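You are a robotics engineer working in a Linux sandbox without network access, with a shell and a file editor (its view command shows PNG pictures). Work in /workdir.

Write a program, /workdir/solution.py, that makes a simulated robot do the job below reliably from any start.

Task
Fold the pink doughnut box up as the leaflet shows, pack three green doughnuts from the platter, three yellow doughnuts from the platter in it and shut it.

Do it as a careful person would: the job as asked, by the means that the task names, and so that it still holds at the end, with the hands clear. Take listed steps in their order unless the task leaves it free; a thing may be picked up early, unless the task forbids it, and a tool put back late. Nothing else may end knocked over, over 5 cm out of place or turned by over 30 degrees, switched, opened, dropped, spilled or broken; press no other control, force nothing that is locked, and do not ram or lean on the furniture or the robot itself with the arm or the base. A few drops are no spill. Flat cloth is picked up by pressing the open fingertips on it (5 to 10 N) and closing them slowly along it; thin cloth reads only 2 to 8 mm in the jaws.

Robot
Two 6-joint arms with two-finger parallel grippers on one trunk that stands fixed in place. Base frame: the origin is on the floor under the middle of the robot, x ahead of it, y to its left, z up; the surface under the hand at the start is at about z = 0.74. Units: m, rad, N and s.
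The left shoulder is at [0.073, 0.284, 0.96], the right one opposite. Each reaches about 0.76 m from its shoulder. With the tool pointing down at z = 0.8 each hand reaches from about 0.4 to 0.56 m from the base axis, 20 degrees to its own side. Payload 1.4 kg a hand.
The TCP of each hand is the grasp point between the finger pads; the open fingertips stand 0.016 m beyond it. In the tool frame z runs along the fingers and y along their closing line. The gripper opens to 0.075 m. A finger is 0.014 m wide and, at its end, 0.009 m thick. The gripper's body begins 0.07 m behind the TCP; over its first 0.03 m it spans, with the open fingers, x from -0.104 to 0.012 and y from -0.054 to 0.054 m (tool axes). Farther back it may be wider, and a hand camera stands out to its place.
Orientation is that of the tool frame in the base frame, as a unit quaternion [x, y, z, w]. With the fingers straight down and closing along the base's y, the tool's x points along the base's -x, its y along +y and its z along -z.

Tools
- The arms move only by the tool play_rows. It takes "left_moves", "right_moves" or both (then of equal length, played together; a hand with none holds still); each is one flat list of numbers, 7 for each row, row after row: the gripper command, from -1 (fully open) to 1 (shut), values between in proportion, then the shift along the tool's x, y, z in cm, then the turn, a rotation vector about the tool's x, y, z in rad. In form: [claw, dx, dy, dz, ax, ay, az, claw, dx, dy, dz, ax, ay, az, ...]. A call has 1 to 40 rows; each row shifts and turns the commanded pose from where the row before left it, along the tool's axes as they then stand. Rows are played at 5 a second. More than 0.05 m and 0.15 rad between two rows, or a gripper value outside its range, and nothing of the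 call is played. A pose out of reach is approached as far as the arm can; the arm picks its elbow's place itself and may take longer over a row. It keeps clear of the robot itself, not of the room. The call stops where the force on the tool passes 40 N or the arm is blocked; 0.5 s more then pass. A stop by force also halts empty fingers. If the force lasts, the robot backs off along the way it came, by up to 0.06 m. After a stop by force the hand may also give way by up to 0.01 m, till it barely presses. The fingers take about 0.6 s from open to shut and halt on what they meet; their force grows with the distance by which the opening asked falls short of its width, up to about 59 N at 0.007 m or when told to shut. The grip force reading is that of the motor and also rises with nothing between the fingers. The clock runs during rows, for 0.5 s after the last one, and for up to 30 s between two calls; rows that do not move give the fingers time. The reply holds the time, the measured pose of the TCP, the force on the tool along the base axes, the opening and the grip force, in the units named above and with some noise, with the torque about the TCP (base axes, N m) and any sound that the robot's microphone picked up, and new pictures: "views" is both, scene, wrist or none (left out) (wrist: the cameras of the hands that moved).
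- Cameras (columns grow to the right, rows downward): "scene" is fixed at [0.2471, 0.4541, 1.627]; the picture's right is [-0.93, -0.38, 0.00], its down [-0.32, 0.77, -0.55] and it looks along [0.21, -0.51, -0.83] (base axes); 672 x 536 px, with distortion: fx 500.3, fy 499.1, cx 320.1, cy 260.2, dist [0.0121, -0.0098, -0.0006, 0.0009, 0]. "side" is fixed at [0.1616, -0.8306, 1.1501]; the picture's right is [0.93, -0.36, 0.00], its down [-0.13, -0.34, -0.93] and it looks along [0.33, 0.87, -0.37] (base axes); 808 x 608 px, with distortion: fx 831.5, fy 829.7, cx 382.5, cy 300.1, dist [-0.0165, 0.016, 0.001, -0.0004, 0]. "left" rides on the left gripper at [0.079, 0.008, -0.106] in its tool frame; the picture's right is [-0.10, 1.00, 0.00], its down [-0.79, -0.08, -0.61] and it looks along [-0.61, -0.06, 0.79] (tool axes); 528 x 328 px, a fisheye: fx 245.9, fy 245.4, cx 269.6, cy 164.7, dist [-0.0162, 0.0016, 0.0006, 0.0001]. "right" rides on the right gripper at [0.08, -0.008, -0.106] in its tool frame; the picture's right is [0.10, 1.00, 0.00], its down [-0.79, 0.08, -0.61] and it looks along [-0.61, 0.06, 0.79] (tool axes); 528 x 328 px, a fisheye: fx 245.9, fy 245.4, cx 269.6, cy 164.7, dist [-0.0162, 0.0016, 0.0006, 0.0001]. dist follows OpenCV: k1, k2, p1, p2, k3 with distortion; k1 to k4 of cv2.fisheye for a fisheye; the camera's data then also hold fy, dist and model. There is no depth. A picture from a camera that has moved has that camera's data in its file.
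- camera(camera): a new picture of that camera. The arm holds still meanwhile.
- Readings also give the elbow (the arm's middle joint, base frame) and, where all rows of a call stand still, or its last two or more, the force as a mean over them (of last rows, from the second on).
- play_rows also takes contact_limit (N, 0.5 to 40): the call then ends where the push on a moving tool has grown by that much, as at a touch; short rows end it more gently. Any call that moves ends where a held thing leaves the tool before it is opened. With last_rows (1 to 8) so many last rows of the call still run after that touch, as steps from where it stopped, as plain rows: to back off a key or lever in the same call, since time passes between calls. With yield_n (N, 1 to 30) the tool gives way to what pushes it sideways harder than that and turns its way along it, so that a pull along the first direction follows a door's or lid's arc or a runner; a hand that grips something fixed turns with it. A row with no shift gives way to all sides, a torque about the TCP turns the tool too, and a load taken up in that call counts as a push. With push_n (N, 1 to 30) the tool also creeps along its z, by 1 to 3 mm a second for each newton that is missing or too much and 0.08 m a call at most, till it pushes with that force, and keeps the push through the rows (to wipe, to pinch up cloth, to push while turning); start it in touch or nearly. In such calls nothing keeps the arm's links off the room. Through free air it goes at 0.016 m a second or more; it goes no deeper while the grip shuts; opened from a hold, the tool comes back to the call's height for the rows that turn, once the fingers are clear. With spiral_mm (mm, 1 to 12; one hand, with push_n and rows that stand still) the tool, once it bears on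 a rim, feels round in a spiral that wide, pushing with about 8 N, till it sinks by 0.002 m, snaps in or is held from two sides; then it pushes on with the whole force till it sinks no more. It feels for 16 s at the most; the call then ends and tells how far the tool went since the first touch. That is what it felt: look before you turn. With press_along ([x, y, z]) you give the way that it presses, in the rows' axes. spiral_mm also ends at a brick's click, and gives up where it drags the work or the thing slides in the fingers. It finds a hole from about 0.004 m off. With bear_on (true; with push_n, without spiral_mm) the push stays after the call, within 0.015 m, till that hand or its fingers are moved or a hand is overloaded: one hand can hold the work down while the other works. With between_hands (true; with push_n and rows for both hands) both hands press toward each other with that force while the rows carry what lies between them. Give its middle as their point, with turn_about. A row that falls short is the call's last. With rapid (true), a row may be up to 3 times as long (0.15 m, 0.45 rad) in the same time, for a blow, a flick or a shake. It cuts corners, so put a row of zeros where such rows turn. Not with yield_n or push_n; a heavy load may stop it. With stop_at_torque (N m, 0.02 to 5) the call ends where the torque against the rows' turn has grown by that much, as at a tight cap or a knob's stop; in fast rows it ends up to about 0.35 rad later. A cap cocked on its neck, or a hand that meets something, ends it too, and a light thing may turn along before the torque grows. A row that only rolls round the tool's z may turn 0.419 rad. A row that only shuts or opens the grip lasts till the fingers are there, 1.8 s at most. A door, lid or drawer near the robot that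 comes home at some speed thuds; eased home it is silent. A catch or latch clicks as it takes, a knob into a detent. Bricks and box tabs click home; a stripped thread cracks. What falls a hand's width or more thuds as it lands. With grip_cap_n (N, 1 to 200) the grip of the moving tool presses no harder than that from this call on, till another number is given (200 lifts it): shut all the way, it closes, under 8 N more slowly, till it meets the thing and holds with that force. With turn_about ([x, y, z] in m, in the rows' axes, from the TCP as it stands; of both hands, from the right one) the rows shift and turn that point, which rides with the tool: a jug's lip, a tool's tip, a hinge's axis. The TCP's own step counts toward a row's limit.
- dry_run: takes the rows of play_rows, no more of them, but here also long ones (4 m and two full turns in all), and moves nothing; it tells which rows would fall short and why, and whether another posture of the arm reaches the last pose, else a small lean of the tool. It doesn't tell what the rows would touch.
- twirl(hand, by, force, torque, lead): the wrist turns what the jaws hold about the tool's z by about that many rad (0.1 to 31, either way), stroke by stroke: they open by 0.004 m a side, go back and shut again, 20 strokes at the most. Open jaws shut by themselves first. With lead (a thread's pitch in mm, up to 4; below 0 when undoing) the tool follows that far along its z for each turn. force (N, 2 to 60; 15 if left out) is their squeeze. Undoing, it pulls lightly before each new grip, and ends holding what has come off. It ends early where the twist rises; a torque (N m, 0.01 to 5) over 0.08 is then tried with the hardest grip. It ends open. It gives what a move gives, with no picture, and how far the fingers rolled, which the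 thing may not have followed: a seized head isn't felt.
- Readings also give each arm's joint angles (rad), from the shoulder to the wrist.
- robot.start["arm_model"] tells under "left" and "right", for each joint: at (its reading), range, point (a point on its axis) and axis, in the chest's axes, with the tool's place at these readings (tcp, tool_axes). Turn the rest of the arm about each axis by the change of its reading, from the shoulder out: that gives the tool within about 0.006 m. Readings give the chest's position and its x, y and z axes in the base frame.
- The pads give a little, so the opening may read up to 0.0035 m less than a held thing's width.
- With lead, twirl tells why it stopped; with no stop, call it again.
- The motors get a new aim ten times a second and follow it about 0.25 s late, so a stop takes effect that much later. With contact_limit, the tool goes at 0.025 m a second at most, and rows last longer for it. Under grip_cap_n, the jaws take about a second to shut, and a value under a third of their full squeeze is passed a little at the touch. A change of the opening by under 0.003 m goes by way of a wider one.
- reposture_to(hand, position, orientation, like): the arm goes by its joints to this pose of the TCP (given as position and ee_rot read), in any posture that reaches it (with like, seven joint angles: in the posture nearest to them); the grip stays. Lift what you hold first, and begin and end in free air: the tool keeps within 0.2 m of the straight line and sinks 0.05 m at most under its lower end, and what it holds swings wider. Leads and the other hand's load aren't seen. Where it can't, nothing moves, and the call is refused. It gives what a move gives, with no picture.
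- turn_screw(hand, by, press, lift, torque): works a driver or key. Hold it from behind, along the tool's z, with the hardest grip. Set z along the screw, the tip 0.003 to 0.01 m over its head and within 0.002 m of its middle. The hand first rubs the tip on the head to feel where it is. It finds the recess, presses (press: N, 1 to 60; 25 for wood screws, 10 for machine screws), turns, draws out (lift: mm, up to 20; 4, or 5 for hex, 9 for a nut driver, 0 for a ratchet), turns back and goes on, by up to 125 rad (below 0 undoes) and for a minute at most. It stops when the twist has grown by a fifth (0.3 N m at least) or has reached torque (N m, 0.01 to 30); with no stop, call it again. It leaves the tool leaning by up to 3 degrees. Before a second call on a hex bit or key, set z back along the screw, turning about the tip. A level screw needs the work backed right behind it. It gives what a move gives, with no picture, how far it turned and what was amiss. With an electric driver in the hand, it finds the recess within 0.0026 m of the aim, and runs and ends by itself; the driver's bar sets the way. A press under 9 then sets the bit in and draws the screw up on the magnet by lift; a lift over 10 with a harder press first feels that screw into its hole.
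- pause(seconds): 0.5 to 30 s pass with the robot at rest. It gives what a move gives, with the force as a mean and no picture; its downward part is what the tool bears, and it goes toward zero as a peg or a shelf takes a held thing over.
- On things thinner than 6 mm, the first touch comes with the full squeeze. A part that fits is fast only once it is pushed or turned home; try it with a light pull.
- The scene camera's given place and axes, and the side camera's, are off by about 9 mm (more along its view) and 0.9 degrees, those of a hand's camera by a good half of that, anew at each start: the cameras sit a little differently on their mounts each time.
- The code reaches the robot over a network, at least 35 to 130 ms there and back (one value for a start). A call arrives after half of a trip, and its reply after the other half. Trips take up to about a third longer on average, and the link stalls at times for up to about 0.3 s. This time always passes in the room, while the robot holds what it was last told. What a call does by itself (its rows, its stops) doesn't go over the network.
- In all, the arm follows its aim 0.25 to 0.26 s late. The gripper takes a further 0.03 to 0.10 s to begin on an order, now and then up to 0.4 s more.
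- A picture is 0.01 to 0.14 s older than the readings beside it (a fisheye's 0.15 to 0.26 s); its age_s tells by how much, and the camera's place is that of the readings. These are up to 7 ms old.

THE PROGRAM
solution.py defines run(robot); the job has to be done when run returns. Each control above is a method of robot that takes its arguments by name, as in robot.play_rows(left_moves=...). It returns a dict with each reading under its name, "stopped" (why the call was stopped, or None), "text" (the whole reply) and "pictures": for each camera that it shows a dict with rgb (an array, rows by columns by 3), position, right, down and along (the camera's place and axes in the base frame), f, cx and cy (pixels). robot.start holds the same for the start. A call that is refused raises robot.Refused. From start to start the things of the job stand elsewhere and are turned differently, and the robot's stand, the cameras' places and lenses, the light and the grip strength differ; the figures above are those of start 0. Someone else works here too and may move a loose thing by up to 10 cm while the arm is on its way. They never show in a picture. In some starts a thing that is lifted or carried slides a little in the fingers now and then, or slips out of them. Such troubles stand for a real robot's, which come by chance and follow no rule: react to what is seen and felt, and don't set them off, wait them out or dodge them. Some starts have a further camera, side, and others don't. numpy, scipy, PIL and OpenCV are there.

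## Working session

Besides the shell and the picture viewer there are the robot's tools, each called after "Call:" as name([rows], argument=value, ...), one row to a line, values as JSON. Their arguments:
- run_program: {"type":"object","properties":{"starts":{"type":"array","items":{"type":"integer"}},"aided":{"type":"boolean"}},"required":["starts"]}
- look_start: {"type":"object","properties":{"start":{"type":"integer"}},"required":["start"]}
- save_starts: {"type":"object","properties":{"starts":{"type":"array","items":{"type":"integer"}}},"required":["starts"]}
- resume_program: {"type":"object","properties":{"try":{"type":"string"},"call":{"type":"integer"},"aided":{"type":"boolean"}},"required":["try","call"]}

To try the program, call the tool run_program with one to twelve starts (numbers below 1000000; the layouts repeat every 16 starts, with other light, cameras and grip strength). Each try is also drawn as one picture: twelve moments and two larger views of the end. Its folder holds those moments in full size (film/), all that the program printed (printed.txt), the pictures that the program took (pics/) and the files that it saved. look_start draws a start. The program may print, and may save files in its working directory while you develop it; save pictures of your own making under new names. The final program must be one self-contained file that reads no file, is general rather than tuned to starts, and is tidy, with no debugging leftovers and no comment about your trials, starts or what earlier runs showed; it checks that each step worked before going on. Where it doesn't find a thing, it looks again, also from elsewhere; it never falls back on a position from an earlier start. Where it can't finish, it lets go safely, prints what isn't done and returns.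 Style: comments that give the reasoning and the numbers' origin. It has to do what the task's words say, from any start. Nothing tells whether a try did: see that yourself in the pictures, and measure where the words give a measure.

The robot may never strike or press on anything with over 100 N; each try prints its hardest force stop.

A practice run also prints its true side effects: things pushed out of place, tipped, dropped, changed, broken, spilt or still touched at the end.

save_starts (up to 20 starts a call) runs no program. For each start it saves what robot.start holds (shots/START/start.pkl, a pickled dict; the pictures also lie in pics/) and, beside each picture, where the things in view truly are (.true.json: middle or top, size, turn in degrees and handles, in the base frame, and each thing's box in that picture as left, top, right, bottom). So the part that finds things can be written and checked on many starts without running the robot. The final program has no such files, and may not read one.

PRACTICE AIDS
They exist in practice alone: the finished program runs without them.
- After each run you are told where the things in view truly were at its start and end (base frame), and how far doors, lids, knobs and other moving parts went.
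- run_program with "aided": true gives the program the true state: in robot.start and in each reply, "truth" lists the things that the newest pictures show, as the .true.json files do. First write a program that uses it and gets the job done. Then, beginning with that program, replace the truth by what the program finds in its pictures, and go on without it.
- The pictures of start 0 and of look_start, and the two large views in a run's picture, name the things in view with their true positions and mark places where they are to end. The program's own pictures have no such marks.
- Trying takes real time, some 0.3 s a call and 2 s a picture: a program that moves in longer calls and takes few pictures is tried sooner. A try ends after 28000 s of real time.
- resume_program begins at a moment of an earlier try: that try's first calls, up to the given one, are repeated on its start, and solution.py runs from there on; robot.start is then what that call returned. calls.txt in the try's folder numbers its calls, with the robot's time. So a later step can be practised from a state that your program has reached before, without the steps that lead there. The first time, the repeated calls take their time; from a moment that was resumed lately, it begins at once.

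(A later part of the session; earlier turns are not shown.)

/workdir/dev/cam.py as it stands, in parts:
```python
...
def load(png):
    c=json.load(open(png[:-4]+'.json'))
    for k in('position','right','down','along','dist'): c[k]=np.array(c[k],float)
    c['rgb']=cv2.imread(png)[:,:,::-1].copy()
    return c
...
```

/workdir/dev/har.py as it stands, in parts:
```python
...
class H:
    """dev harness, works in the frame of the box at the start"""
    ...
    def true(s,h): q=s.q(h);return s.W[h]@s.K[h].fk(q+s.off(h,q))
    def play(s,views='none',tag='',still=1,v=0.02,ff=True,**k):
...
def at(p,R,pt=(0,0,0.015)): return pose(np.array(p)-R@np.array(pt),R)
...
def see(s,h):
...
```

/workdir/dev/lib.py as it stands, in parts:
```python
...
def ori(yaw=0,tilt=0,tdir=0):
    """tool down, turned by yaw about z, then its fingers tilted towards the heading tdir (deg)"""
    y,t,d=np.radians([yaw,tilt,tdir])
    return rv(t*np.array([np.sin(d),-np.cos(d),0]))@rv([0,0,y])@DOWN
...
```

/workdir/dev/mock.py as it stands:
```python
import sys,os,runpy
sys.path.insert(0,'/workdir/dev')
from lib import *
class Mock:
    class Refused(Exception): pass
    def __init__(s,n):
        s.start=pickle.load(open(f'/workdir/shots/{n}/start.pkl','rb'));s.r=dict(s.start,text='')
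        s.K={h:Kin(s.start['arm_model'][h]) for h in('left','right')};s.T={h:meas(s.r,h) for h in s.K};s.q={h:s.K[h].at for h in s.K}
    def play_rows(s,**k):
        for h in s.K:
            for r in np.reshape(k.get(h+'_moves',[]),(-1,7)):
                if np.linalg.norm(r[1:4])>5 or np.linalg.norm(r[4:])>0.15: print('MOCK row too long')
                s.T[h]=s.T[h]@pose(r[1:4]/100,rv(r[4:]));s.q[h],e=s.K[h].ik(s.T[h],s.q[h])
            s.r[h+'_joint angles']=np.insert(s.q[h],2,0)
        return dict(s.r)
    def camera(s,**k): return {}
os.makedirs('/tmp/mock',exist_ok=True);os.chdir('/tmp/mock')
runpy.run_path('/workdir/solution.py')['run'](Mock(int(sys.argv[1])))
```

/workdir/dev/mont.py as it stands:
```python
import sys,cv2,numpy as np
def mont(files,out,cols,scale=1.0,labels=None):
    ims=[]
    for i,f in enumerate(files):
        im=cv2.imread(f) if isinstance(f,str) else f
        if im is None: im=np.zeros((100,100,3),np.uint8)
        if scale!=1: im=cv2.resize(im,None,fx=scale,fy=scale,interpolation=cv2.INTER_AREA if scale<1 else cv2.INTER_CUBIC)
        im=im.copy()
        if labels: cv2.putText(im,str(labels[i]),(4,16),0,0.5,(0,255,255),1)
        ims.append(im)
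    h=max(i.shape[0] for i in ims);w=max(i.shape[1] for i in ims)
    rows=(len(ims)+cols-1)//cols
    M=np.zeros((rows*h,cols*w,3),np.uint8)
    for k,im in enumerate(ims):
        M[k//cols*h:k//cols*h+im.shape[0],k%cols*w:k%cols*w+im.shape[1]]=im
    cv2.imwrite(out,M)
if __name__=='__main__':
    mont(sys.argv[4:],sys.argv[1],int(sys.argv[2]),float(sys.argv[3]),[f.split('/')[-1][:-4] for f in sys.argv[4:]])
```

View /workdir/view/a.png

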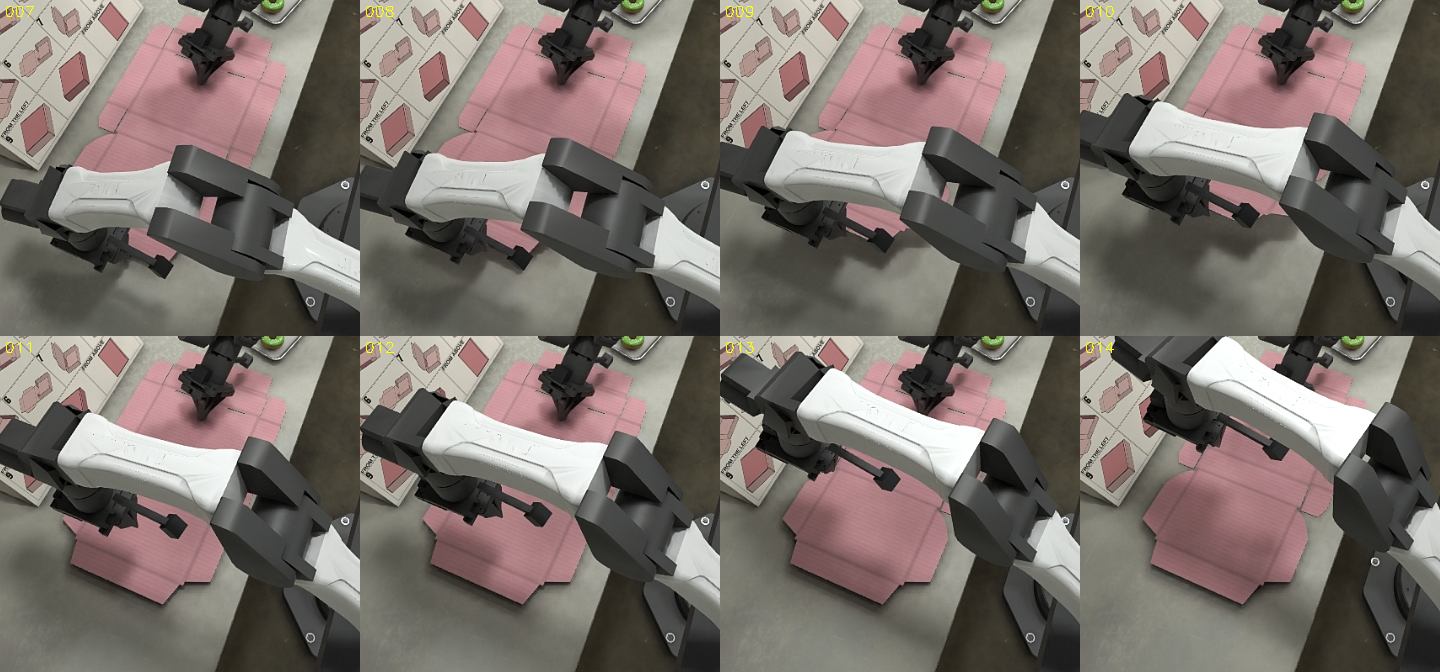

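```bash
cd /workdir
python3 - <<'E'
import json,glob,numpy as np
for s in range(16):
    T={}
    for f in glob.glob(f'/workdir/shots/{s}/pics/*.true.json'):
        for t in json.load(open(f))['things']: T[t['name']]=t
    b=T['pink doughnut box'];o=f"{s} box {b['centre'][:2]} {b['yaw']:.0f}"
    for n in('platter','box leaflet'):
        if n in T: o+=f" | {n[-7:]} {T[n]['centre'][:2]} {T[n]['yaw']:.0f}"+(f" {T[n]['size']} t{T[n]['tilt']}" if s<3 else '')
    print(o)
E
cat > solution.py <<'E'
import sys,os; sys.path.insert(0,'/workdir/dev')
from har import *
def run(robot):
    s=H(robot,0);X=-0.139;N=7
    def L(a,w,z,g,F,yi=0.068,u=1):
        pt=(0,-w/2,0.015);R=ori(0,a,90)
        lift=max(0,0.008*np.sin(np.radians(a)))
        return (at([X,yi,z+lift],R,pt),g,F,(0,-u*(w/2+0.004),0.015))
    s.play(left=[L(-3,0.075,0.08,-1,(0,0,0))],tag='pre')
    s.play(left=[L(-3,0.075,0.015,-1,(0,0,0))],tag='low')
    s.play(left=[L(-3,0.075,0.0035,-1,(0,0,-N),u=0.5)],tag='press',v=0.005,views='wrist');see(s,'left')
    s.g['left']=1
    s.play(left=[L(-3,0.07,0.0035,1,(0,0,-N),u=0.7)]*4,tag='pinch',grip_cap_n=4,views='wrist');see(s,'left')
    w=s.r['left_grip_width'];X,yi,_,_=s.true('left')@[0,-w/2,0.015,1]
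    for i,a in enumerate((2,8,15,22,30,38,46,54)):
        w=s.r['left_grip_width']
        if w<0.035: break
        s.play(left=[L(a,w,0.0035,1,(0,0,-N),yi)],tag=f'roll{a}',v=0.002,views='wrist',grip_cap_n=4.5+0.5*(i%2))
    s.play(left=[L(a,w,0.0035,-1,(0,0,-2),yi)]*3+[L(a-10,w,0.06,-1,(0,0,0),yi)],tag='off',views='wrist')
E
python3 dev/mock.py 0 2>&1 | grep -c unreach
```

```text
0 box [0.498, 0.026] -1 | platter [0.49, -0.311] -107 [0.17, 0.25, 0.012] t0
1 box [0.381, 0.263] -7
2 box [0.403, 0.178] -12 | platter [0.363, -0.164] -61 [0.17, 0.25, 0.012] t0
3 box [0.355, 0.124] -8 | platter [0.423, -0.207] 179
4 box [0.452, 0.09] 17 | platter [0.483, -0.255] -115
5 box [0.394, 0.25] -16 | platter [0.355, -0.123] 148
6 box [0.411, 0.333] 7
7 box [0.395, 0.204] 2 | platter [0.394, -0.11] -103
8 box [0.456, 0.349] 4
9 box [0.399, 0.183] 3
10 box [0.44, 0.125] 3
11 box [0.334, 0.189] 0 | platter [0.348, -0.103] 90
12 box [0.399, 0.234] -7 | platter [0.473, -0.124] 10
13 box [0.398, 0.18] 34 | platter [0.355, -0.137] -86
14 box [0.449, 0.243] -5 | platter [0.453, -0.093] -102
15 box [0.499, 0.125] -4 | platter [0.467, -0.23] -17
11
```

Call:
run_program(starts=[0], aided=true)

```text
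start 0: the program ran to its end; ended at 18 s after 8 calls; force stops 0; side effects: none; picture: runs/026_start0/film.png
truly, at the start (base frame, m): pink doughnut box middle [0.498, 0.026, 0.741], turned -1.0 degrees; green doughnut middle [0.426, -0.252, 0.755], turned 73.0 degrees; pink doughnut box inside top [0.498, 0.027, 0.743], turned -1.0 degrees; green doughnut middle [0.478, -0.349, 0.755], turned -74.0 degrees; green doughnut middle [0.576, -0.296, 0.755], turned -3.0 degrees; yellow doughnut middle [0.553, -0.371, 0.755], turned 68.0 degrees; yellow doughnut middle [0.501, -0.274, 0.755], turned -145.0 degrees; yellow doughnut middle [0.404, -0.326, 0.755], turned 144.0 degrees; pink doughnut box left front ear middle [0.363, -0.08, 0.741], turned to -0.0 degrees (shut 90.0, open 0.0); pink doughnut box left side middle [0.364, 0.027, 0.741], turned to 0.0 degrees (shut 90.0, open 0.0); pink doughnut box left back ear middle [0.365, 0.133, 0.741], turned to 0.0 degrees (shut 90.0, open 0.0); pink doughnut box front wall middle [0.497, -0.081, 0.741], turned to -0.0 degrees (shut 90.0, open 0.0); pink doughnut box wall top middle [0.496, -0.108, 0.741], turned to -0.0 degrees (shut 90.0, open 0.0); pink doughnut box inner wall middle [0.496, -0.136, 0.741], turned to -0.0 degrees (shut 90.0, open 0.0); platter middle [0.49, -0.311, 0.746], turned -107.0 degrees; pink doughnut box back wall middle [0.499, 0.132, 0.741], turned to -0.0 degrees (shut 90.0, open 0.0)
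truly, at the end (base frame, m): pink doughnut box middle [0.496, 0.012, 0.742], turned 0.0 degrees; green doughnut middle [0.426, -0.252, 0.755], turned 73.0 degrees; pink doughnut box inside top [0.496, 0.014, 0.743], turned 0.0 degrees; green doughnut middle [0.478, -0.349, 0.755], turned -74.0 degrees; green doughnut middle [0.576, -0.296, 0.755], turned -3.0 degrees; yellow doughnut middle [0.553, -0.371, 0.755], turned 68.0 degrees; yellow doughnut middle [0.501, -0.274, 0.755], turned -145.0 degrees; yellow doughnut middle [0.404, -0.326, 0.755], turned 144.0 degrees; pink doughnut box left back ear middle [0.362, 0.117, 0.742], turned to 1.3 degrees (shut 90.0, open 0.0); pink doughnut box left side middle [0.362, 0.011, 0.742], turned to 0.0 degrees (shut 90.0, open 0.0); pink doughnut box left lid wing middle [0.371, 0.222, 0.742], turned to 0.0 degrees (shut 90.0, open 0.0); pink doughnut box back wall middle [0.495, 0.119, 0.742], turned to 0.0 degrees (shut 90.0, open 0.0); pink doughnut box lid middle [0.494, 0.22, 0.742], turned to -0.0 degrees (shut 90.0, open 0.0); pink doughnut box left front ear middle [0.363, -0.096, 0.742], turned to 0.1 degrees (shut 90.0, open 0.0); pink doughnut box front wall middle [0.497, -0.094, 0.742], turned to -0.0 degrees (shut 90.0, open 0.0); pink doughnut box lid flap middle [0.494, 0.316, 0.741], turned to 0.0 degrees (shut 90.0, open 0.0)
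truly, parts that move: pink doughnut box left front ear turns from 90 (shut) to 0 (open) degrees: -0 at the start, -0 to 0.1 on the way, 0.1 at the end; pink doughnut box left side turns from 90 (shut) to 0 (open) degrees: 0 at the start, -0.1 to 0 on the way, 0 at the end; pink doughnut box left back ear turns from 90 (shut) to 0 (open) degrees: 0 at the start, 0 to 4.7 on the way, 1.3 at the end; pink doughnut box front wall turns from 90 (shut) to 0 (open) degrees: -0 at the start, -0 to -0 on the way, -0 at the end; pink doughnut box wall top turns from 90 (shut) to 0 (open) degrees: -0 at the start, -0 to -0 on the way, -0 at the end; pink doughnut box inner wall turns from 90 (shut) to 0 (open) degrees: -0 at the start, -0 to -0 on the way, -0 at the end; pink doughnut box back wall turns from 90 (shut) to 0 (open) degrees: -0 at the start, -0 to -0 on the way, 0 at the end; pink doughnut box left lid wing turns from 90 (shut) to 0 (open) degrees: 0 at the start, 0 to 0 on the way, 0 at the end
1 pre l tip[-142, 107, 76] e[-3, 1, -2] r[0, 0, 0] F[0.2, 0.3, 1.2] w75.0 g0  
2 low l tip[-142, 107, 11] e[-3, 1, -2] r[0, 1, 0] F[0.1, 0.4, 1.4] w75.0 g0  
3 press l tip[-142, 111, 3] e[-3, 6, 1] r[1, 0, 0] F[0.7, 0.6, 10.0] w74.9 g0  box[0, 0, 1] y-1 t0 
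   see 158 0.15 cam [[-141.6, 72.4, 3.3], [-141.5, 147.3, 0.3]] kin [[-142.0, 73.7, 3.8], [-142.2, 148.6, 1.3]]
4 pinch l tip[-142, 108, 3] e[-3, 5, 1] r[1, 1, 0] F[0.6, 0.5, 10.0] w63.2 g3  box[-1, 2, 2] y-1 t0 
   see 165 0.14 cam [[-141.3, 73.3, 3.1], [-141.8, 136.4, 0.7]] kin [[-142.4, 76.0, 3.7], [-142.5, 139.2, 1.6]]
5 roll2 l tip[-142, 108, 5] e[0, 1, 0] r[0, 0, 0] F[0.7, -1.3, 9.1] w60.0 g4  box[0, 1, 2] y-1 t0 lbe=4.7 
6 roll8 l tip[-141, 105, 8] e[1, -1, -1] r[1, 0, 0] F[0.3, -1.1, 7.6] w39.4 g0  box[0, 2, 2] y-1 t0 
7 roll15 l tip[-140, 94, 6] e[3, -1, -5] r[0, -1, 0] F[0.4, -0.7, 5.6] w0.0 g45  box[-1, 8, 2] y-2 t0 
8 off l tip[-143, 76, 61] e[0, 0, -1] r[0, 0, 0] F[-0.3, 0.3, -1.2] w75.3 g0  box[-2, -14, 2] y0 t0 lbe=1.3
```

```bash
cd /workdir; cat > solution.py <<'E'
import sys,os; sys.path.insert(0,'/workdir/dev')
from har import *
def run(robot):
    s=H(robot,0);X=-0.137;N=14
    def L(a,w,z,g,F,yi=0.066,u=1):
        pt=(0,-w/2,0.015);R=ori(0,a,90)
        lift=max(0,0.008*np.sin(np.radians(a)))
        return (at([X,yi,z+lift],R,pt),g,F,(0,-u*(w/2+0.004),0.015))
    s.play(left=[L(-3,0.075,0.08,-1,(0,0,0)),L(-3,0.075,0.015,-1,(0,0,0))],tag='low')
    s.play(left=[L(-3,0.075,0.0035,-1,(0,0,-3),u=0),L(-3,0.075,0.0035,-1,(0,0,-8),u=0),L(-3,0.075,0.0035,-1,(0,0,-N),u=0.7)],tag='press',v=0.005,views='wrist');see(s,'left')
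    s.g['left']=1
    s.play(left=[L(-3,0.07,0.0035,1,(0,0,-N),u=0.8)]*4,tag='pinch',grip_cap_n=7,views='wrist');see(s,'left')
    w=s.r['left_grip_width'];X,yi,_,_=s.true('left')@[0,-w/2,0.015,1]
    for i,a in enumerate((0,2,4,6,9,12,16,22,30)):
        w=s.r['left_grip_width']
        if w<0.045: break
        s.play(left=[L(a,w,0.0035,1,(0,0,-N),yi)],tag=f'roll{a}',v=0.002,views='wrist')
E
python3 dev/mock.py 0 2>&1 | grep -c unreach
```

```text
0
```

Call:
run_program(starts=[0], aided=true)

```text
start 0: the program ran to its end; ended at 18 s after 9 calls; force stops 0; side effects: box left side is still touched; picture: runs/027_start0/film.png
truly, at the start (base frame, m): pink doughnut box middle [0.498, 0.026, 0.741], turned -1.0 degrees; green doughnut middle [0.426, -0.252, 0.755], turned 73.0 degrees; pink doughnut box inside top [0.498, 0.027, 0.743], turned -1.0 degrees; green doughnut middle [0.478, -0.349, 0.755], turned -74.0 degrees; green doughnut middle [0.576, -0.296, 0.755], turned -3.0 degrees; yellow doughnut middle [0.553, -0.371, 0.755], turned 68.0 degrees; yellow doughnut middle [0.501, -0.274, 0.755], turned -145.0 degrees; yellow doughnut middle [0.404, -0.326, 0.755], turned 144.0 degrees; pink doughnut box left front ear middle [0.363, -0.08, 0.741], turned to -0.0 degrees (shut 90.0, open 0.0); pink doughnut box left side middle [0.364, 0.027, 0.741], turned to 0.0 degrees (shut 90.0, open 0.0); pink doughnut box left back ear middle [0.365, 0.133, 0.741], turned to 0.0 degrees (shut 90.0, open 0.0); pink doughnut box front wall middle [0.497, -0.081, 0.741], turned to -0.0 degrees (shut 90.0, open 0.0); pink doughnut box wall top middle [0.496, -0.108, 0.741], turned to -0.0 degrees (shut 90.0, open 0.0); pink doughnut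 box inner wall middle [0.496, -0.136, 0.741], turned to -0.0 degrees (shut 90.0, open 0.0); platter middle [0.49, -0.311, 0.746], turned -107.0 degrees; pink doughnut box back wall middle [0.499, 0.132, 0.741], turned to -0.0 degrees (shut 90.0, open 0.0)
truly, at the end (base frame, m): pink doughnut box middle [0.498, 0.031, 0.742], turned -2.0 degrees; green doughnut middle [0.426, -0.252, 0.755], turned 73.0 degrees; pink doughnut box inside top [0.498, 0.033, 0.743], turned -2.0 degrees; green doughnut middle [0.478, -0.349, 0.755], turned -74.0 degrees; green doughnut middle [0.576, -0.296, 0.755], turned -3.0 degrees; yellow doughnut middle [0.553, -0.371, 0.755], turned 68.0 degrees; yellow doughnut middle [0.501, -0.274, 0.755], turned -145.0 degrees; yellow doughnut middle [0.404, -0.326, 0.755], turned 144.0 degrees; pink doughnut box left back ear middle [0.367, 0.14, 0.743], turned to 2.6 degrees (shut 90.0, open 0.0); pink doughnut box left side middle [0.364, 0.034, 0.741], turned to -0.1 degrees (shut 90.0, open 0.0); pink doughnut box left lid wing middle [0.38, 0.245, 0.742], turned to 0.0 degrees (shut 90.0, open 0.0); pink doughnut box back wall middle [0.501, 0.137, 0.741], turned to 0.1 degrees (shut 90.0, open 0.0); pink doughnut box lid middle [0.503, 0.238, 0.742], turned to -0.0 degrees (shut 90.0, open 0.0); pink doughnut box left front ear middle [0.362, -0.073, 0.742], turned to 0.0 degrees (shut 90.0, open 0.0); pink doughnut box front wall middle [0.495, -0.075, 0.742], turned to 0.0 degrees (shut 90.0, open 0.0); pink doughnut box lid flap middle [0.506, 0.335, 0.742], turned to -0.0 degrees (shut 90.0, open 0.0)
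truly, parts that move: pink doughnut box left front ear turns from 90 (shut) to 0 (open) degrees: -0 at the start, -0 to -0 on the way, 0 at the end; pink doughnut box left side turns from 90 (shut) to 0 (open) degrees: 0 at the start, -0.1 to 0 on the way, -0.1 at the end; pink doughnut box left back ear turns from 90 (shut) to 0 (open) degrees: 0 at the start, 0 to 13.8 on the way, 2.6 at the end; pink doughnut box front wall turns from 90 (shut) to 0 (open) degrees: -0 at the start, -0 to -0 on the way, 0 at the end; pink doughnut box wall top turns from 90 (shut) to 0 (open) degrees: -0 at the start, -0 to -0 on the way, -0 at the end; pink doughnut box inner wall turns from 90 (shut) to 0 (open) degrees: -0 at the start, -0 to -0 on the way, -0 at the end; pink doughnut box back wall turns from 90 (shut) to 0 (open) degrees: -0 at the start, -0 to 0.1 on the way, 0.1 at the end; pink doughnut box left lid wing turns from 90 (shut) to 0 (open) degrees: 0 at the start, 0 to 0 on the way, 0 at the end
1 low l tip[-140, 105, 11] e[-3, 1, -2] r[0, 0, 0] F[0.2, 0.4, 1.0] w75.0 g0  
2 press l tip[-139, 107, 2] e[-2, 4, 1] r[1, 0, 0] F[0.6, -0.6, 16.9] w74.6 g0  box[0, 0, 2] y-1 t0 
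   see 159 0.18 cam [[-139.1, 68.0, 3.3], [-138.7, 142.6, 0.6]] kin [[-138.5, 69.8, 3.4], [-138.5, 144.4, 1.3]]
3 pinch l tip[-140, 105, 2] e[-3, 4, 0] r[1, 0, 0] F[0.6, -0.5, 16.9] w67.9 g11  box[0, 1, 2] y-1 t0 
   see 163 0.15 cam [[-138.6, 68.8, 3.4], [-138.7, 136.6, 1.0]] kin [[-139.7, 71.0, 3.1], [-139.5, 138.9, 1.2]]
4 roll0 l tip[-139, 105, 4] e[0, 0, 0] r[0, 0, 0] F[0.6, -2.4, 16.1] w67.3 g9  box[0, 1, 2] y-1 t0 lbe=2.5 
5 roll2 l tip[-140, 105, 4] e[0, 0, 0] r[0, 0, 0] F[0.8, -2.6, 16.0] w67.2 g9  box[0, 1, 2] y-1 t0 lbe=4.8 
6 roll4 l tip[-140, 105, 6] e[0, 0, 0] r[0, 0, 0] F[0.8, -2.6, 15.7] w67.6 g8  box[0, 1, 2] y-1 t0 lbe=7.3 
7 roll6 l tip[-139, 104, 7] e[0, -1, -1] r[0, 0, 0] F[0.6, -2.6, 15.4] w67.2 g6  box[0, 1, 2] y-1 t0 lbe=9.9 
8 roll9 l tip[-139, 104, 9] e[0, -1, -1] r[0, 0, 0] F[0.4, -2.6, 15.0] w67.2 g5  box[0, 1, 2] y-1 t0 lbe=13.8 
9 roll12 l tip[-137, 99, 8] e[2, -5, -4] r[0, -1, 0] F[0.1, -2.8, 13.4] w38.6 g0  box[0, 5, 2] y-2 t0 lbe=2.6
```

```bash
cd /workdir; ls; ls dev; cat solution.py; cat dev/har.py
```

```text
dev
pics
runs
shots
solution.py
start0
view
__pycache__
cal.pkl
calp.pkl
cam.py
f2.txt
fing.py
fit0.py
fit1.py
fit2.py
fit3.py
har.py
lib.py
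mock.py
mont.py
t1.py
z.py
import sys,os; sys.path.insert(0,'/workdir/dev')
from har import *
def run(robot):
    s=H(robot,0);X=-0.137;N=14
    def L(a,w,z,g,F,yi=0.066,u=1):
        pt=(0,-w/2,0.015);R=ori(0,a,90)
        lift=max(0,0.008*np.sin(np.radians(a)))
        return (at([X,yi,z+lift],R,pt),g,F,(0,-u*(w/2+0.004),0.015))
    s.play(left=[L(-3,0.075,0.08,-1,(0,0,0)),L(-3,0.075,0.015,-1,(0,0,0))],tag='low')
    s.play(left=[L(-3,0.075,0.0035,-1,(0,0,-3),u=0),L(-3,0.075,0.0035,-1,(0,0,-8),u=0),L(-3,0.075,0.0035,-1,(0,0,-N),u=0.7)],tag='press',v=0.005,views='wrist');see(s,'left')
    s.g['left']=1
    s.play(left=[L(-3,0.07,0.0035,1,(0,0,-N),u=0.8)]*4,tag='pinch',grip_cap_n=7,views='wrist');see(s,'left')
    w=s.r['left_grip_width'];X,yi,_,_=s.true('left')@[0,-w/2,0.015,1]
    for i,a in enumerate((0,2,4,6,9,12,16,22,30)):
        w=s.r['left_grip_width']
        if w<0.045: break
        s.play(left=[L(a,w,0.0035,1,(0,0,-N),yi)],tag=f'roll{a}',v=0.002,views='wrist')
from lib import *
import os,time
def grav(K,q):
    T,P,A=K.fk(q,True)
    cs=[(P[1]+P[2])/2,(P[2]+P[3])/2,(P[3]+P[4])/2,P[5],P[5]+0.05*T[:3,2]];ms=[1.2,1.0,0.45,0.4,0.7]
    return np.array([sum(m*np.cross(c-P[i],[0,0,-9.81])@A[i] for k,(c,m) in enumerate(zip(cs,ms)) if k+1>=i) for i in range(6)])
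def dT(x): return pose(x[:3],rv(x[3:]))
FR=np.array([0.004,0.013,0.011,0.008,0.007,0.006])
def short(n): return ''.join(w[0] for w in n.split()[3:])+('' if not n.endswith('lid') else 'id')
class H:
    """dev harness, works in the frame of the box at the start"""
    def __init__(s,robot,start,state=None):
        s.robot=robot;s.r=robot.start
        D=pickle.load(open('/workdir/dev/cal.pkl','rb'));C=pickle.load(open('/workdir/dev/calp.pkl','rb'))
        s.K={h:D[start,h][0] for h in('left','right')};s.p={h:C[start,h] for h in s.K}
        s.B0=D[start,'left'][1];s.B=s.B0.copy();s.B[2,3]=0.74
        s.W={h:inv(s.B)@s.B0@dT(s.p[h][2])@inv(s.B0) for h in s.K}
        s.cmd={h:meas(s.r,h) for h in s.K};s.qd={h:s.q(h) for h in s.K};s.des={h:s.true(h) for h in s.K};s.g={h:-1. for h in s.K};s.ff={h:np.zeros(6) for h in s.K}
        s.n=0;s.hist={};s.F={}
        if state:
            run,n=state;s.cmd,s.qd,s.des,s.g,s.ff,s.F=pickle.load(open(f'/workdir/runs/{run}/hist.pkl','rb'))[n];s.n=n
    def q(s,h): return np.array(s.r[h+'_joint angles'])[J]
    def off(s,h,q): return s.p[h][0]+s.p[h][3]*grav(s.K[h],q)/10
    def true(s,h): q=s.q(h);return s.W[h]@s.K[h].fk(q+s.off(h,q))
    def play(s,views='none',tag='',still=1,v=0.02,ff=True,**k):
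        paths={h:k.pop(h) for h in s.K if h in k};R={}
        for h,path in paths.items():
            K=s.K[h];rows=[];A=s.des[h];g0=s.g[h]
            F0=s.F.get(h,np.array([0,0,0,0,0,0.015]))
            for T,g,*F in path:
                F=np.r_[F[0] if F else [0,0,0.],F[1] if len(F)>1 else [0,0,0.015]]
                n=int(max(1,np.ceil(np.linalg.norm(F-F0)/4),np.ceil(np.linalg.norm(T[:3,3]-A[:3,3])/v),np.ceil(np.linalg.norm(logR(A[:3,:3].T@T[:3,:3]))/0.11)))
                for i in range(1,n+1):
                    Q=interp(A,T,i/n);o=s.off(h,s.qd[h]);q,e=K.ik(inv(s.W[h])@Q,s.qd[h]+o);q=q-o
                    if e>2e-3: print('unreach',h,tag,round(e,3),q)
                    if ff: s.ff[h]=np.clip(s.ff[h]+3*(q-s.qd[h]),-FR,FR)
                    C,P,Ax=K.fk(q,True);f=F0+(F-F0)*i/n;tau=np.cross(Ax,C[:3,3]+C[:3,:3]@f[3:]-P)@(s.B[:3,:3]@f[:3])
                    s.qd[h]=q;C=K.fk(q+s.ff[h]+tau/[80,80,80,10,10,10]);D=inv(s.cmd[h])@C;s.cmd[h]=C
                    rows.append([g0+(g-g0)*i/n,*(100*D[:3,3]),*logR(D[:3,:3])])
                A=T;g0=g;F0=F;s.F[h]=F
            s.des[h]=A;s.g[h]=g0;R[h]=rows
        n=max(len(r) for r in R.values())+(still if views=='none' else 2)
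        for h in R: R[h]+=[[s.g[h],0,0,0,0,0,0]]*(n-len(R[h]))
        for a in range(0,n,40):
            s.r=s.robot.play_rows(**{h+'_moves':[float(x) for r in R[h][a:a+40] for x in r] for h in R},views=views if a+40>=n else 'none',**k);s.n+=1
            if s.r['stopped']: print('STOP',s.r['stopped'])
            for l in s.r['text'].split('\n'):
                if not l.startswith(('clock','left_','right_','chest','head','left joints allow','right joints allow')): print('  TXT',l)
        s.hist[s.n]=pickle.loads(pickle.dumps((s.cmd,s.qd,s.des,s.g,s.ff,s.F)));pickle.dump(s.hist,open('hist.pkl','wb'))
        if tag:
            o=f'{s.n} {tag}'
            for h in R:
                T=s.true(h);tip=T[:3,3]+0.015*T[:3,2];d=s.des[h][:3,3]+0.015*s.des[h][:3,2]
                o+=f" {h[0]} tip{(tip*1e3).round(0).astype(int).tolist()} e{((tip-d)*1e3).round(0).astype(int).tolist()} r{np.degrees(logR(T[:3,:3]@s.des[h][:3,:3].T)).round().astype(int).tolist()} F{wf(s,h).tolist()} w{s.r[h+'_grip_width']*1e3:.1f} g{s.r[h+'_grasp_force']:.0f}"
            print(o,s.truth() if views!='none' else '',[l for l in s.r['text'].split('\n') if 'sound' in l or 'heard' in l] or '')
        return s.r
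    def truth(s):
        o=''
        for t in s.r.get('truth',[]):
            if t['name']=='pink doughnut box':
                p=inv(s.B)@np.r_[t['centre'],1];o+=f" box{(p[:3]*1e3).round().astype(int).tolist()} y{t['yaw']:.0f} t{t['tilt']}"
            if 'now' in t and abs(t['now'])>0.5: o+=f" {short(t['name'])}={t['now']:.1f}"
        return o
    def cam(s,c):
        r=s.robot.camera(camera=c);s.n+=1;s.r={**s.r,**r};print(s.n,c,s.truth());s.hist[s.n]=pickle.loads(pickle.dumps((s.cmd,s.qd,s.des,s.g,s.ff,s.F)));pickle.dump(s.hist,open('hist.pkl','wb'))
def at(p,R,pt=(0,0,0.015)): return pose(np.array(p)-R@np.array(pt),R)
def G(w): return 1-2*w/0.075
def wf(s,h):
    """force at the fingertip from the motors' lag"""
    K=s.K[h];q=s.q(h);qc=K.ik(s.cmd[h],q)[0];T,P,A=K.fk(q,True);tip=T[:3,3]+0.015*T[:3,2]
    tau=(q-qc)*[80,80,80,10,10,10];Jm=np.cross(A,tip-P);sg=np.array([.5,1.2,1.2,.08,.08,.07])
    F=np.linalg.lstsq(Jm/sg[:,None],tau/sg,rcond=None)[0]
    return (s.B[:3,:3].T@F).round(1)
HO=np.array([[0.1032,-0.1832],[0.1062,-0.133],[0.108,-0.131],[0.11,-0.1364],[0.1455,-0.1364],[0.155,-0.1178],[0.155,-0.079],[0.1577,-0.078],[0.1577,0.078],[0.155,0.079],[0.155,0.1178],[0.1455,0.1364],[0.1102,0.1364],[0.106,0.134],[0.1161,0.1404],[0.127,0.1515],[0.1367,0.1657],[0.1453,0.1833],[0.1453,0.2622],[0.1052,0.2782],[0.104,0.284],[0.0997,0.285],[0.0879,0.3255]])
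def see(s,h):
    import fit0
    r=s.r;c=dict(r['pictures'][h])
    for k in('position','right','down','along','dist'): c[k]=np.array(c[k],float)
    X=inv(meas(r,h))@fit0.campose(c)@dT(s.p[h][1]);T0=s.true(h)@X;T0[2,3]-=0.0015
    Tf,S,m,n,res=fit0.fit(c,T0,HO,(12,8,5,3,3));T=Tf@inv(X);T[2,3]+=0.0015;w=r[h+'_grip_width']
    f=lambda T:[((T@[0,y*w/2,0.015,1])[:3]*1e3).round(1).tolist() for y in(-1,1)]
    print('   see',len(res),'%.2f'%np.median(abs(res)),'cam',f(T),'kin',f(s.true(h)))
    return T
```

```bash
cd /workdir; cat dev/lib.py dev/cam.py dev/z.py dev/mock.py; ls runs; python3 -c "
import json;d=json.load(open('shots/0/pics/000_scene.true.json'));print(json.dumps(d)[:5000])"
```

```text
import numpy as np, pickle
from scipy.spatial.transform import Rotation as Rot
np.set_printoptions(precision=4,suppress=True,linewidth=160)
def rv(v): return Rot.from_rotvec(v).as_matrix()
def logR(R): return Rot.from_matrix(R).as_rotvec()
def pose(p,R):
    T=np.eye(4);T[:3,:3]=R;T[:3,3]=p;return T
def inv(T): return pose(-T[:3,:3].T@T[:3,3],T[:3,:3].T)
DOWN=np.diag([-1.,1,-1])
def ori(yaw=0,tilt=0,tdir=0):
    """tool down, turned by yaw about z, then its fingers tilted towards the heading tdir (deg)"""
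    y,t,d=np.radians([yaw,tilt,tdir])
    return rv(t*np.array([np.sin(d),-np.cos(d),0]))@rv([0,0,y])@DOWN
J=[0,1,3,4,5,6]
class Kin:
    def __init__(s,m,chest=(0,0,0.96)):
        s.at=np.array(m['at'])[J];s.rng=np.array(m['range'])[J]
        s.pt=np.array(m['point'])[J]+chest;s.ax=np.array(m['axis'])[J];s.ax/=np.linalg.norm(s.ax,axis=1)[:,None]
        U,_,V=np.linalg.svd(np.array(m['tool_axes']).T)
        s.T0=pose(np.array(m['tcp'])+chest,U@V)
    def fk(s,q,full=False):
        T=np.eye(4);P=[];A=[]
        for i in range(6):
            P.append(T[:3,:3]@s.pt[i]+T[:3,3]);A.append(T[:3,:3]@s.ax[i])
            R=rv(s.ax[i]*(q[i]-s.at[i]));T=T@pose(s.pt[i]-R@s.pt[i],R)
        T=T@s.T0
        return (T,np.array(P),np.array(A)) if full else T
    def ik(s,T,q,n=40):
        q=np.array(q,float)
        for _ in range(n):
            C,P,A=s.fk(q,True)
            e=np.r_[T[:3,3]-C[:3,3],0.2*logR(T[:3,:3]@C[:3,:3].T)]
            if np.linalg.norm(e)<1e-5:break
            Jm=np.r_[np.cross(A,C[:3,3]-P).T,0.2*A.T]
            d=np.linalg.solve(Jm.T@Jm+1e-5*np.eye(6),Jm.T@e)
            q=np.clip(q+d*min(1,0.4/np.abs(d).max()),s.rng[:,0],s.rng[:,1])
        return q,np.linalg.norm(e)
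def meas(r,h): return pose(r[h+'_position'],Rot.from_quat(r[h+'_ee_rot']).as_matrix())
def interp(A,B,t):
    return pose(A[:3,3]+(B[:3,3]-A[:3,3])*t,A[:3,:3]@rv(t*logR(A[:3,:3].T@B[:3,:3])))
import numpy as np, cv2, json, pickle
def load(png):
    c=json.load(open(png[:-4]+'.json'))
    for k in('position','right','down','along','dist'): c[k]=np.array(c[k],float)
    c['rgb']=cv2.imread(png)[:,:,::-1].copy()
    return c
def project(c,P):
    P=np.asarray(P,float)-c['position']
    x=P@c['right'];y=P@c['down'];z=P@c['along']
    d=c['dist']
    if c['model']=='fisheye':
        r=np.hypot(x,y)+1e-12;t=np.arctan2(r,z);t2=t*t
        td=t*(1+t2*(d[0]+t2*(d[1]+t2*(d[2]+t2*d[3]))))
        u=td*x/r;v=td*y/r
    else:
        z=np.maximum(z,1e-3)
        a=x/z;b=y/z;r2=np.minimum(a*a+b*b,1.5)
        k=1+r2*(d[0]+r2*(d[1]+r2*d[4]))
        u=a*k+2*d[2]*a*b+d[3]*(r2+2*a*a);v=b*k+d[2]*(r2+2*b*b)+2*d[3]*a*b
    return np.stack([c['f']*u+c['cx'],c['fy']*v+c['cy']],-1)
def topview(c,centre,yaw,xr,yr,res,z=0.743):
    """rows: -x box (far at the top), cols: -y box (left at left) as the robot sees it"""
    xs=np.arange(xr[1],xr[0],-res);ys=np.arange(yr[1],yr[0],-res)
    X,Y=np.meshgrid(xs,ys,indexing='ij')
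    co,s=np.cos(yaw),np.sin(yaw)
    P=np.stack([centre[0]+co*X-s*Y,centre[1]+s*X+co*Y,np.full_like(X,z)],-1)
    uv=project(c,P).astype(np.float32)
    return cv2.remap(c['rgb'],uv[...,0],uv[...,1],cv2.INTER_CUBIC)
import sys,glob,cv2,numpy as np
from mont import mont
# z.py run cam cols scale [x0 y0 x1 y1] [first:last:step]
run,cam,cols,sc=sys.argv[1],sys.argv[2],int(sys.argv[3]),float(sys.argv[4])
a=sys.argv[5:];sl=slice(None)
if a and ':' in a[-1]: sl=slice(*[int(x) if x else None for x in a.pop().split(':')])
fs=[f for f in sorted(glob.glob(f'/workdir/runs/{run}/pics/*_{cam}.png')) if '/000_' not in f][sl]
ims=[cv2.imread(f) for f in fs]
if a: x0,y0,x1,y1=map(int,a);ims=[i[y0:y1,x0:x1] for i in ims]
mont(ims,'/workdir/view/a.png',cols,sc,[f.split('/')[-1][:3] for f in fs])
import sys,os,runpy
sys.path.insert(0,'/workdir/dev')
from lib import *
class Mock:
    class Refused(Exception): pass
    def __init__(s,n):
        s.start=pickle.load(open(f'/workdir/shots/{n}/start.pkl','rb'));s.r=dict(s.start,text='')
        s.K={h:Kin(s.start['arm_model'][h]) for h in('left','right')};s.T={h:meas(s.r,h) for h in s.K};s.q={h:s.K[h].at for h in s.K}
    def play_rows(s,**k):
        for h in s.K:
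            for r in np.reshape(k.get(h+'_moves',[]),(-1,7)):
                if np.linalg.norm(r[1:4])>5 or np.linalg.norm(r[4:])>0.15: print('MOCK row too long')
                s.T[h]=s.T[h]@pose(r[1:4]/100,rv(r[4:]));s.q[h],e=s.K[h].ik(s.T[h],s.q[h])
            s.r[h+'_joint angles']=np.insert(s.q[h],2,0)
        return dict(s.r)
    def camera(s,**k): return {}
os.makedirs('/tmp/mock',exist_ok=True);os.chdir('/tmp/mock')
runpy.run_path('/workdir/solution.py')['run'](Mock(int(sys.argv[1])))
002_start0
003_start0
004_start0
004_start3
004_start4
005_start0
005_start3
006_start3
007_start3
008_start3
009_start3
010_start3
011_start0
012_start0
013_start0
013_start3
014_start3
015_start0
016_start3
017_start0
018_start0
019_start0
020_start0
021_start0
022_start0
023_start0
024_start0
025_start0
026_start0
027_start0
{"time_s": 0.0, "things": [{"name": "pink doughnut box", "centre": [0.498, 0.026, 0.741], "size": [0.218, 0.163, 0.003], "yaw": -1.0, "tilt": 0, "foot_top_z": [0.74, 0.743], "box": [228, 248, 360, 349]}, {"name": "green doughnut", "centre": [0.426, -0.252, 0.755], "size": [0.056, 0.056, 0.023], "yaw": 73.0, "tilt": 0, "foot_top_z": [0.744, 0.767], "box": [360, 191, 384, 214]}, {"name": "pink doughnut box inside", "top": [0.498, 0.027, 0.743], "size": [0.191, 0.126], "yaw": -1.0}, {"name": "green doughnut", "centre": [0.478, -0.349, 0.755], "size": [0.056, 0.056, 0.023], "yaw": -74.0, "tilt": 0, "foot_top_z": [0.744, 0.767], "box": [353, 156, 376, 177]}, {"name": "green doughnut", "centre": [0.576, -0.296, 0.755], "size": [0.056, 0.056, 0.023], "yaw": -3.0, "tilt": 0, "foot_top_z": [0.744, 0.767], "box": [307, 161, 329, 182]}, {"name": "yellow doughnut", "centre": [0.553, -0.371, 0.755], "size": [0.056, 0.056, 0.023], "yaw": 68.0, "tilt": 0, "foot_top_z": [0.744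, 0.767], "box": [327, 142, 350, 163]}, {"name": "yellow doughnut", "centre": [0.501, -0.274, 0.755], "size": [0.056, 0.056, 0.023], "yaw": -145.0, "tilt": 0, "foot_top_z": [0.744, 0.767], "box": [333, 176, 356, 197]}, {"name": "yellow doughnut", "centre": [0.404, -0.326, 0.755], "size": [0.056, 0.056, 0.023], "yaw": 144.0, "tilt": 0, "foot_top_z": [0.744, 0.767], "box": [380, 171, 400, 192]}, {"name": "pink doughnut box left front ear", "centre": [0.363, -0.08, 0.741], "handles": [[0.373, -0.103, 0.741]], "moves": "turns", "axis": [-1.0, 0.01, 0.0], "pivot": [0.363, -0.051, 0.741], "now": -0.0, "shut_open": [90.0, 0.0], "box": [361, 260, 387, 289]}, {"name": "pink doughnut box left side", "centre": [0.364, 0.027, 0.741], "moves": "turns", "axis": [0.01, 1.0, 0.0], "pivot": [0.389, 0.027, 0.741], "now": 0.0, "shut_open": [90.0, 0.0], "box": [330, 282, 381, 358]}, {"name": "pink doughnut box left back ear", "centre": [0.365, 0.133, 0.741], "handles": [[0.376, 0.154, 0.741]], "moves": "turns", "axis": [1.0, -0.01, 0.0], "pivot": [0.364, 0.105, 0.741], "now": 0.0, "shut_open": [90.0, 0.0], "box": [321, 348, 354, 381]}, {"name": "pink doughnut box front wall", "centre": [0.497, -0.081, 0.741], "moves": "turns", "axis": [-1.0, 0.01, 0.0], "pivot": [0.497, -0.056, 0.741], "now": -0.0, "shut_open": [90.0, 0.0], "box": [264, 231, 368, 280]}, {"name": "pink doughnut box wall top", "centre": [0.496, -0.108, 0.741], "moves": "turns", "axis": [-1.0, 0.01, 0.0], "pivot": [0.496, -0.105, 0.741], "now": -0.0, "shut_open": [90.0, 0.0], "box": [275, 229, 366, 261]}, {"name": "pink doughnut box inner wall", "centre": [0.496, -0.136, 0.741], "handles": [[0.496, -0.152, 0.741]], "moves": "turns", "axis": [-1.0, 0.01, 0.0], "pivot": [0.496, -0.112, 0.741], "now": -0.0, "shut_open": [90.0, 0.0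], "box": [276, 214, 373, 259]}, {"name": "platter", "centre": [0.49, -0.311, 0.746], "size": [0.17, 0.25, 0.012], "yaw": -107.0, "tilt": 0, "foot_top_z": [0.74, 0.752], "box": [294, 137, 408, 225]}, {"name": "pink doughnut box back wall", "centre": [0.499, 0.132, 0.741], "moves": "turns", "axis": [1.0, -0.01, 0.0], "pivot": [0.499, 0.107, 0.741], "now": -0.0, "shut_open": [90.0, 0.0], "box": [216, 311, 329, 373]}]}
```

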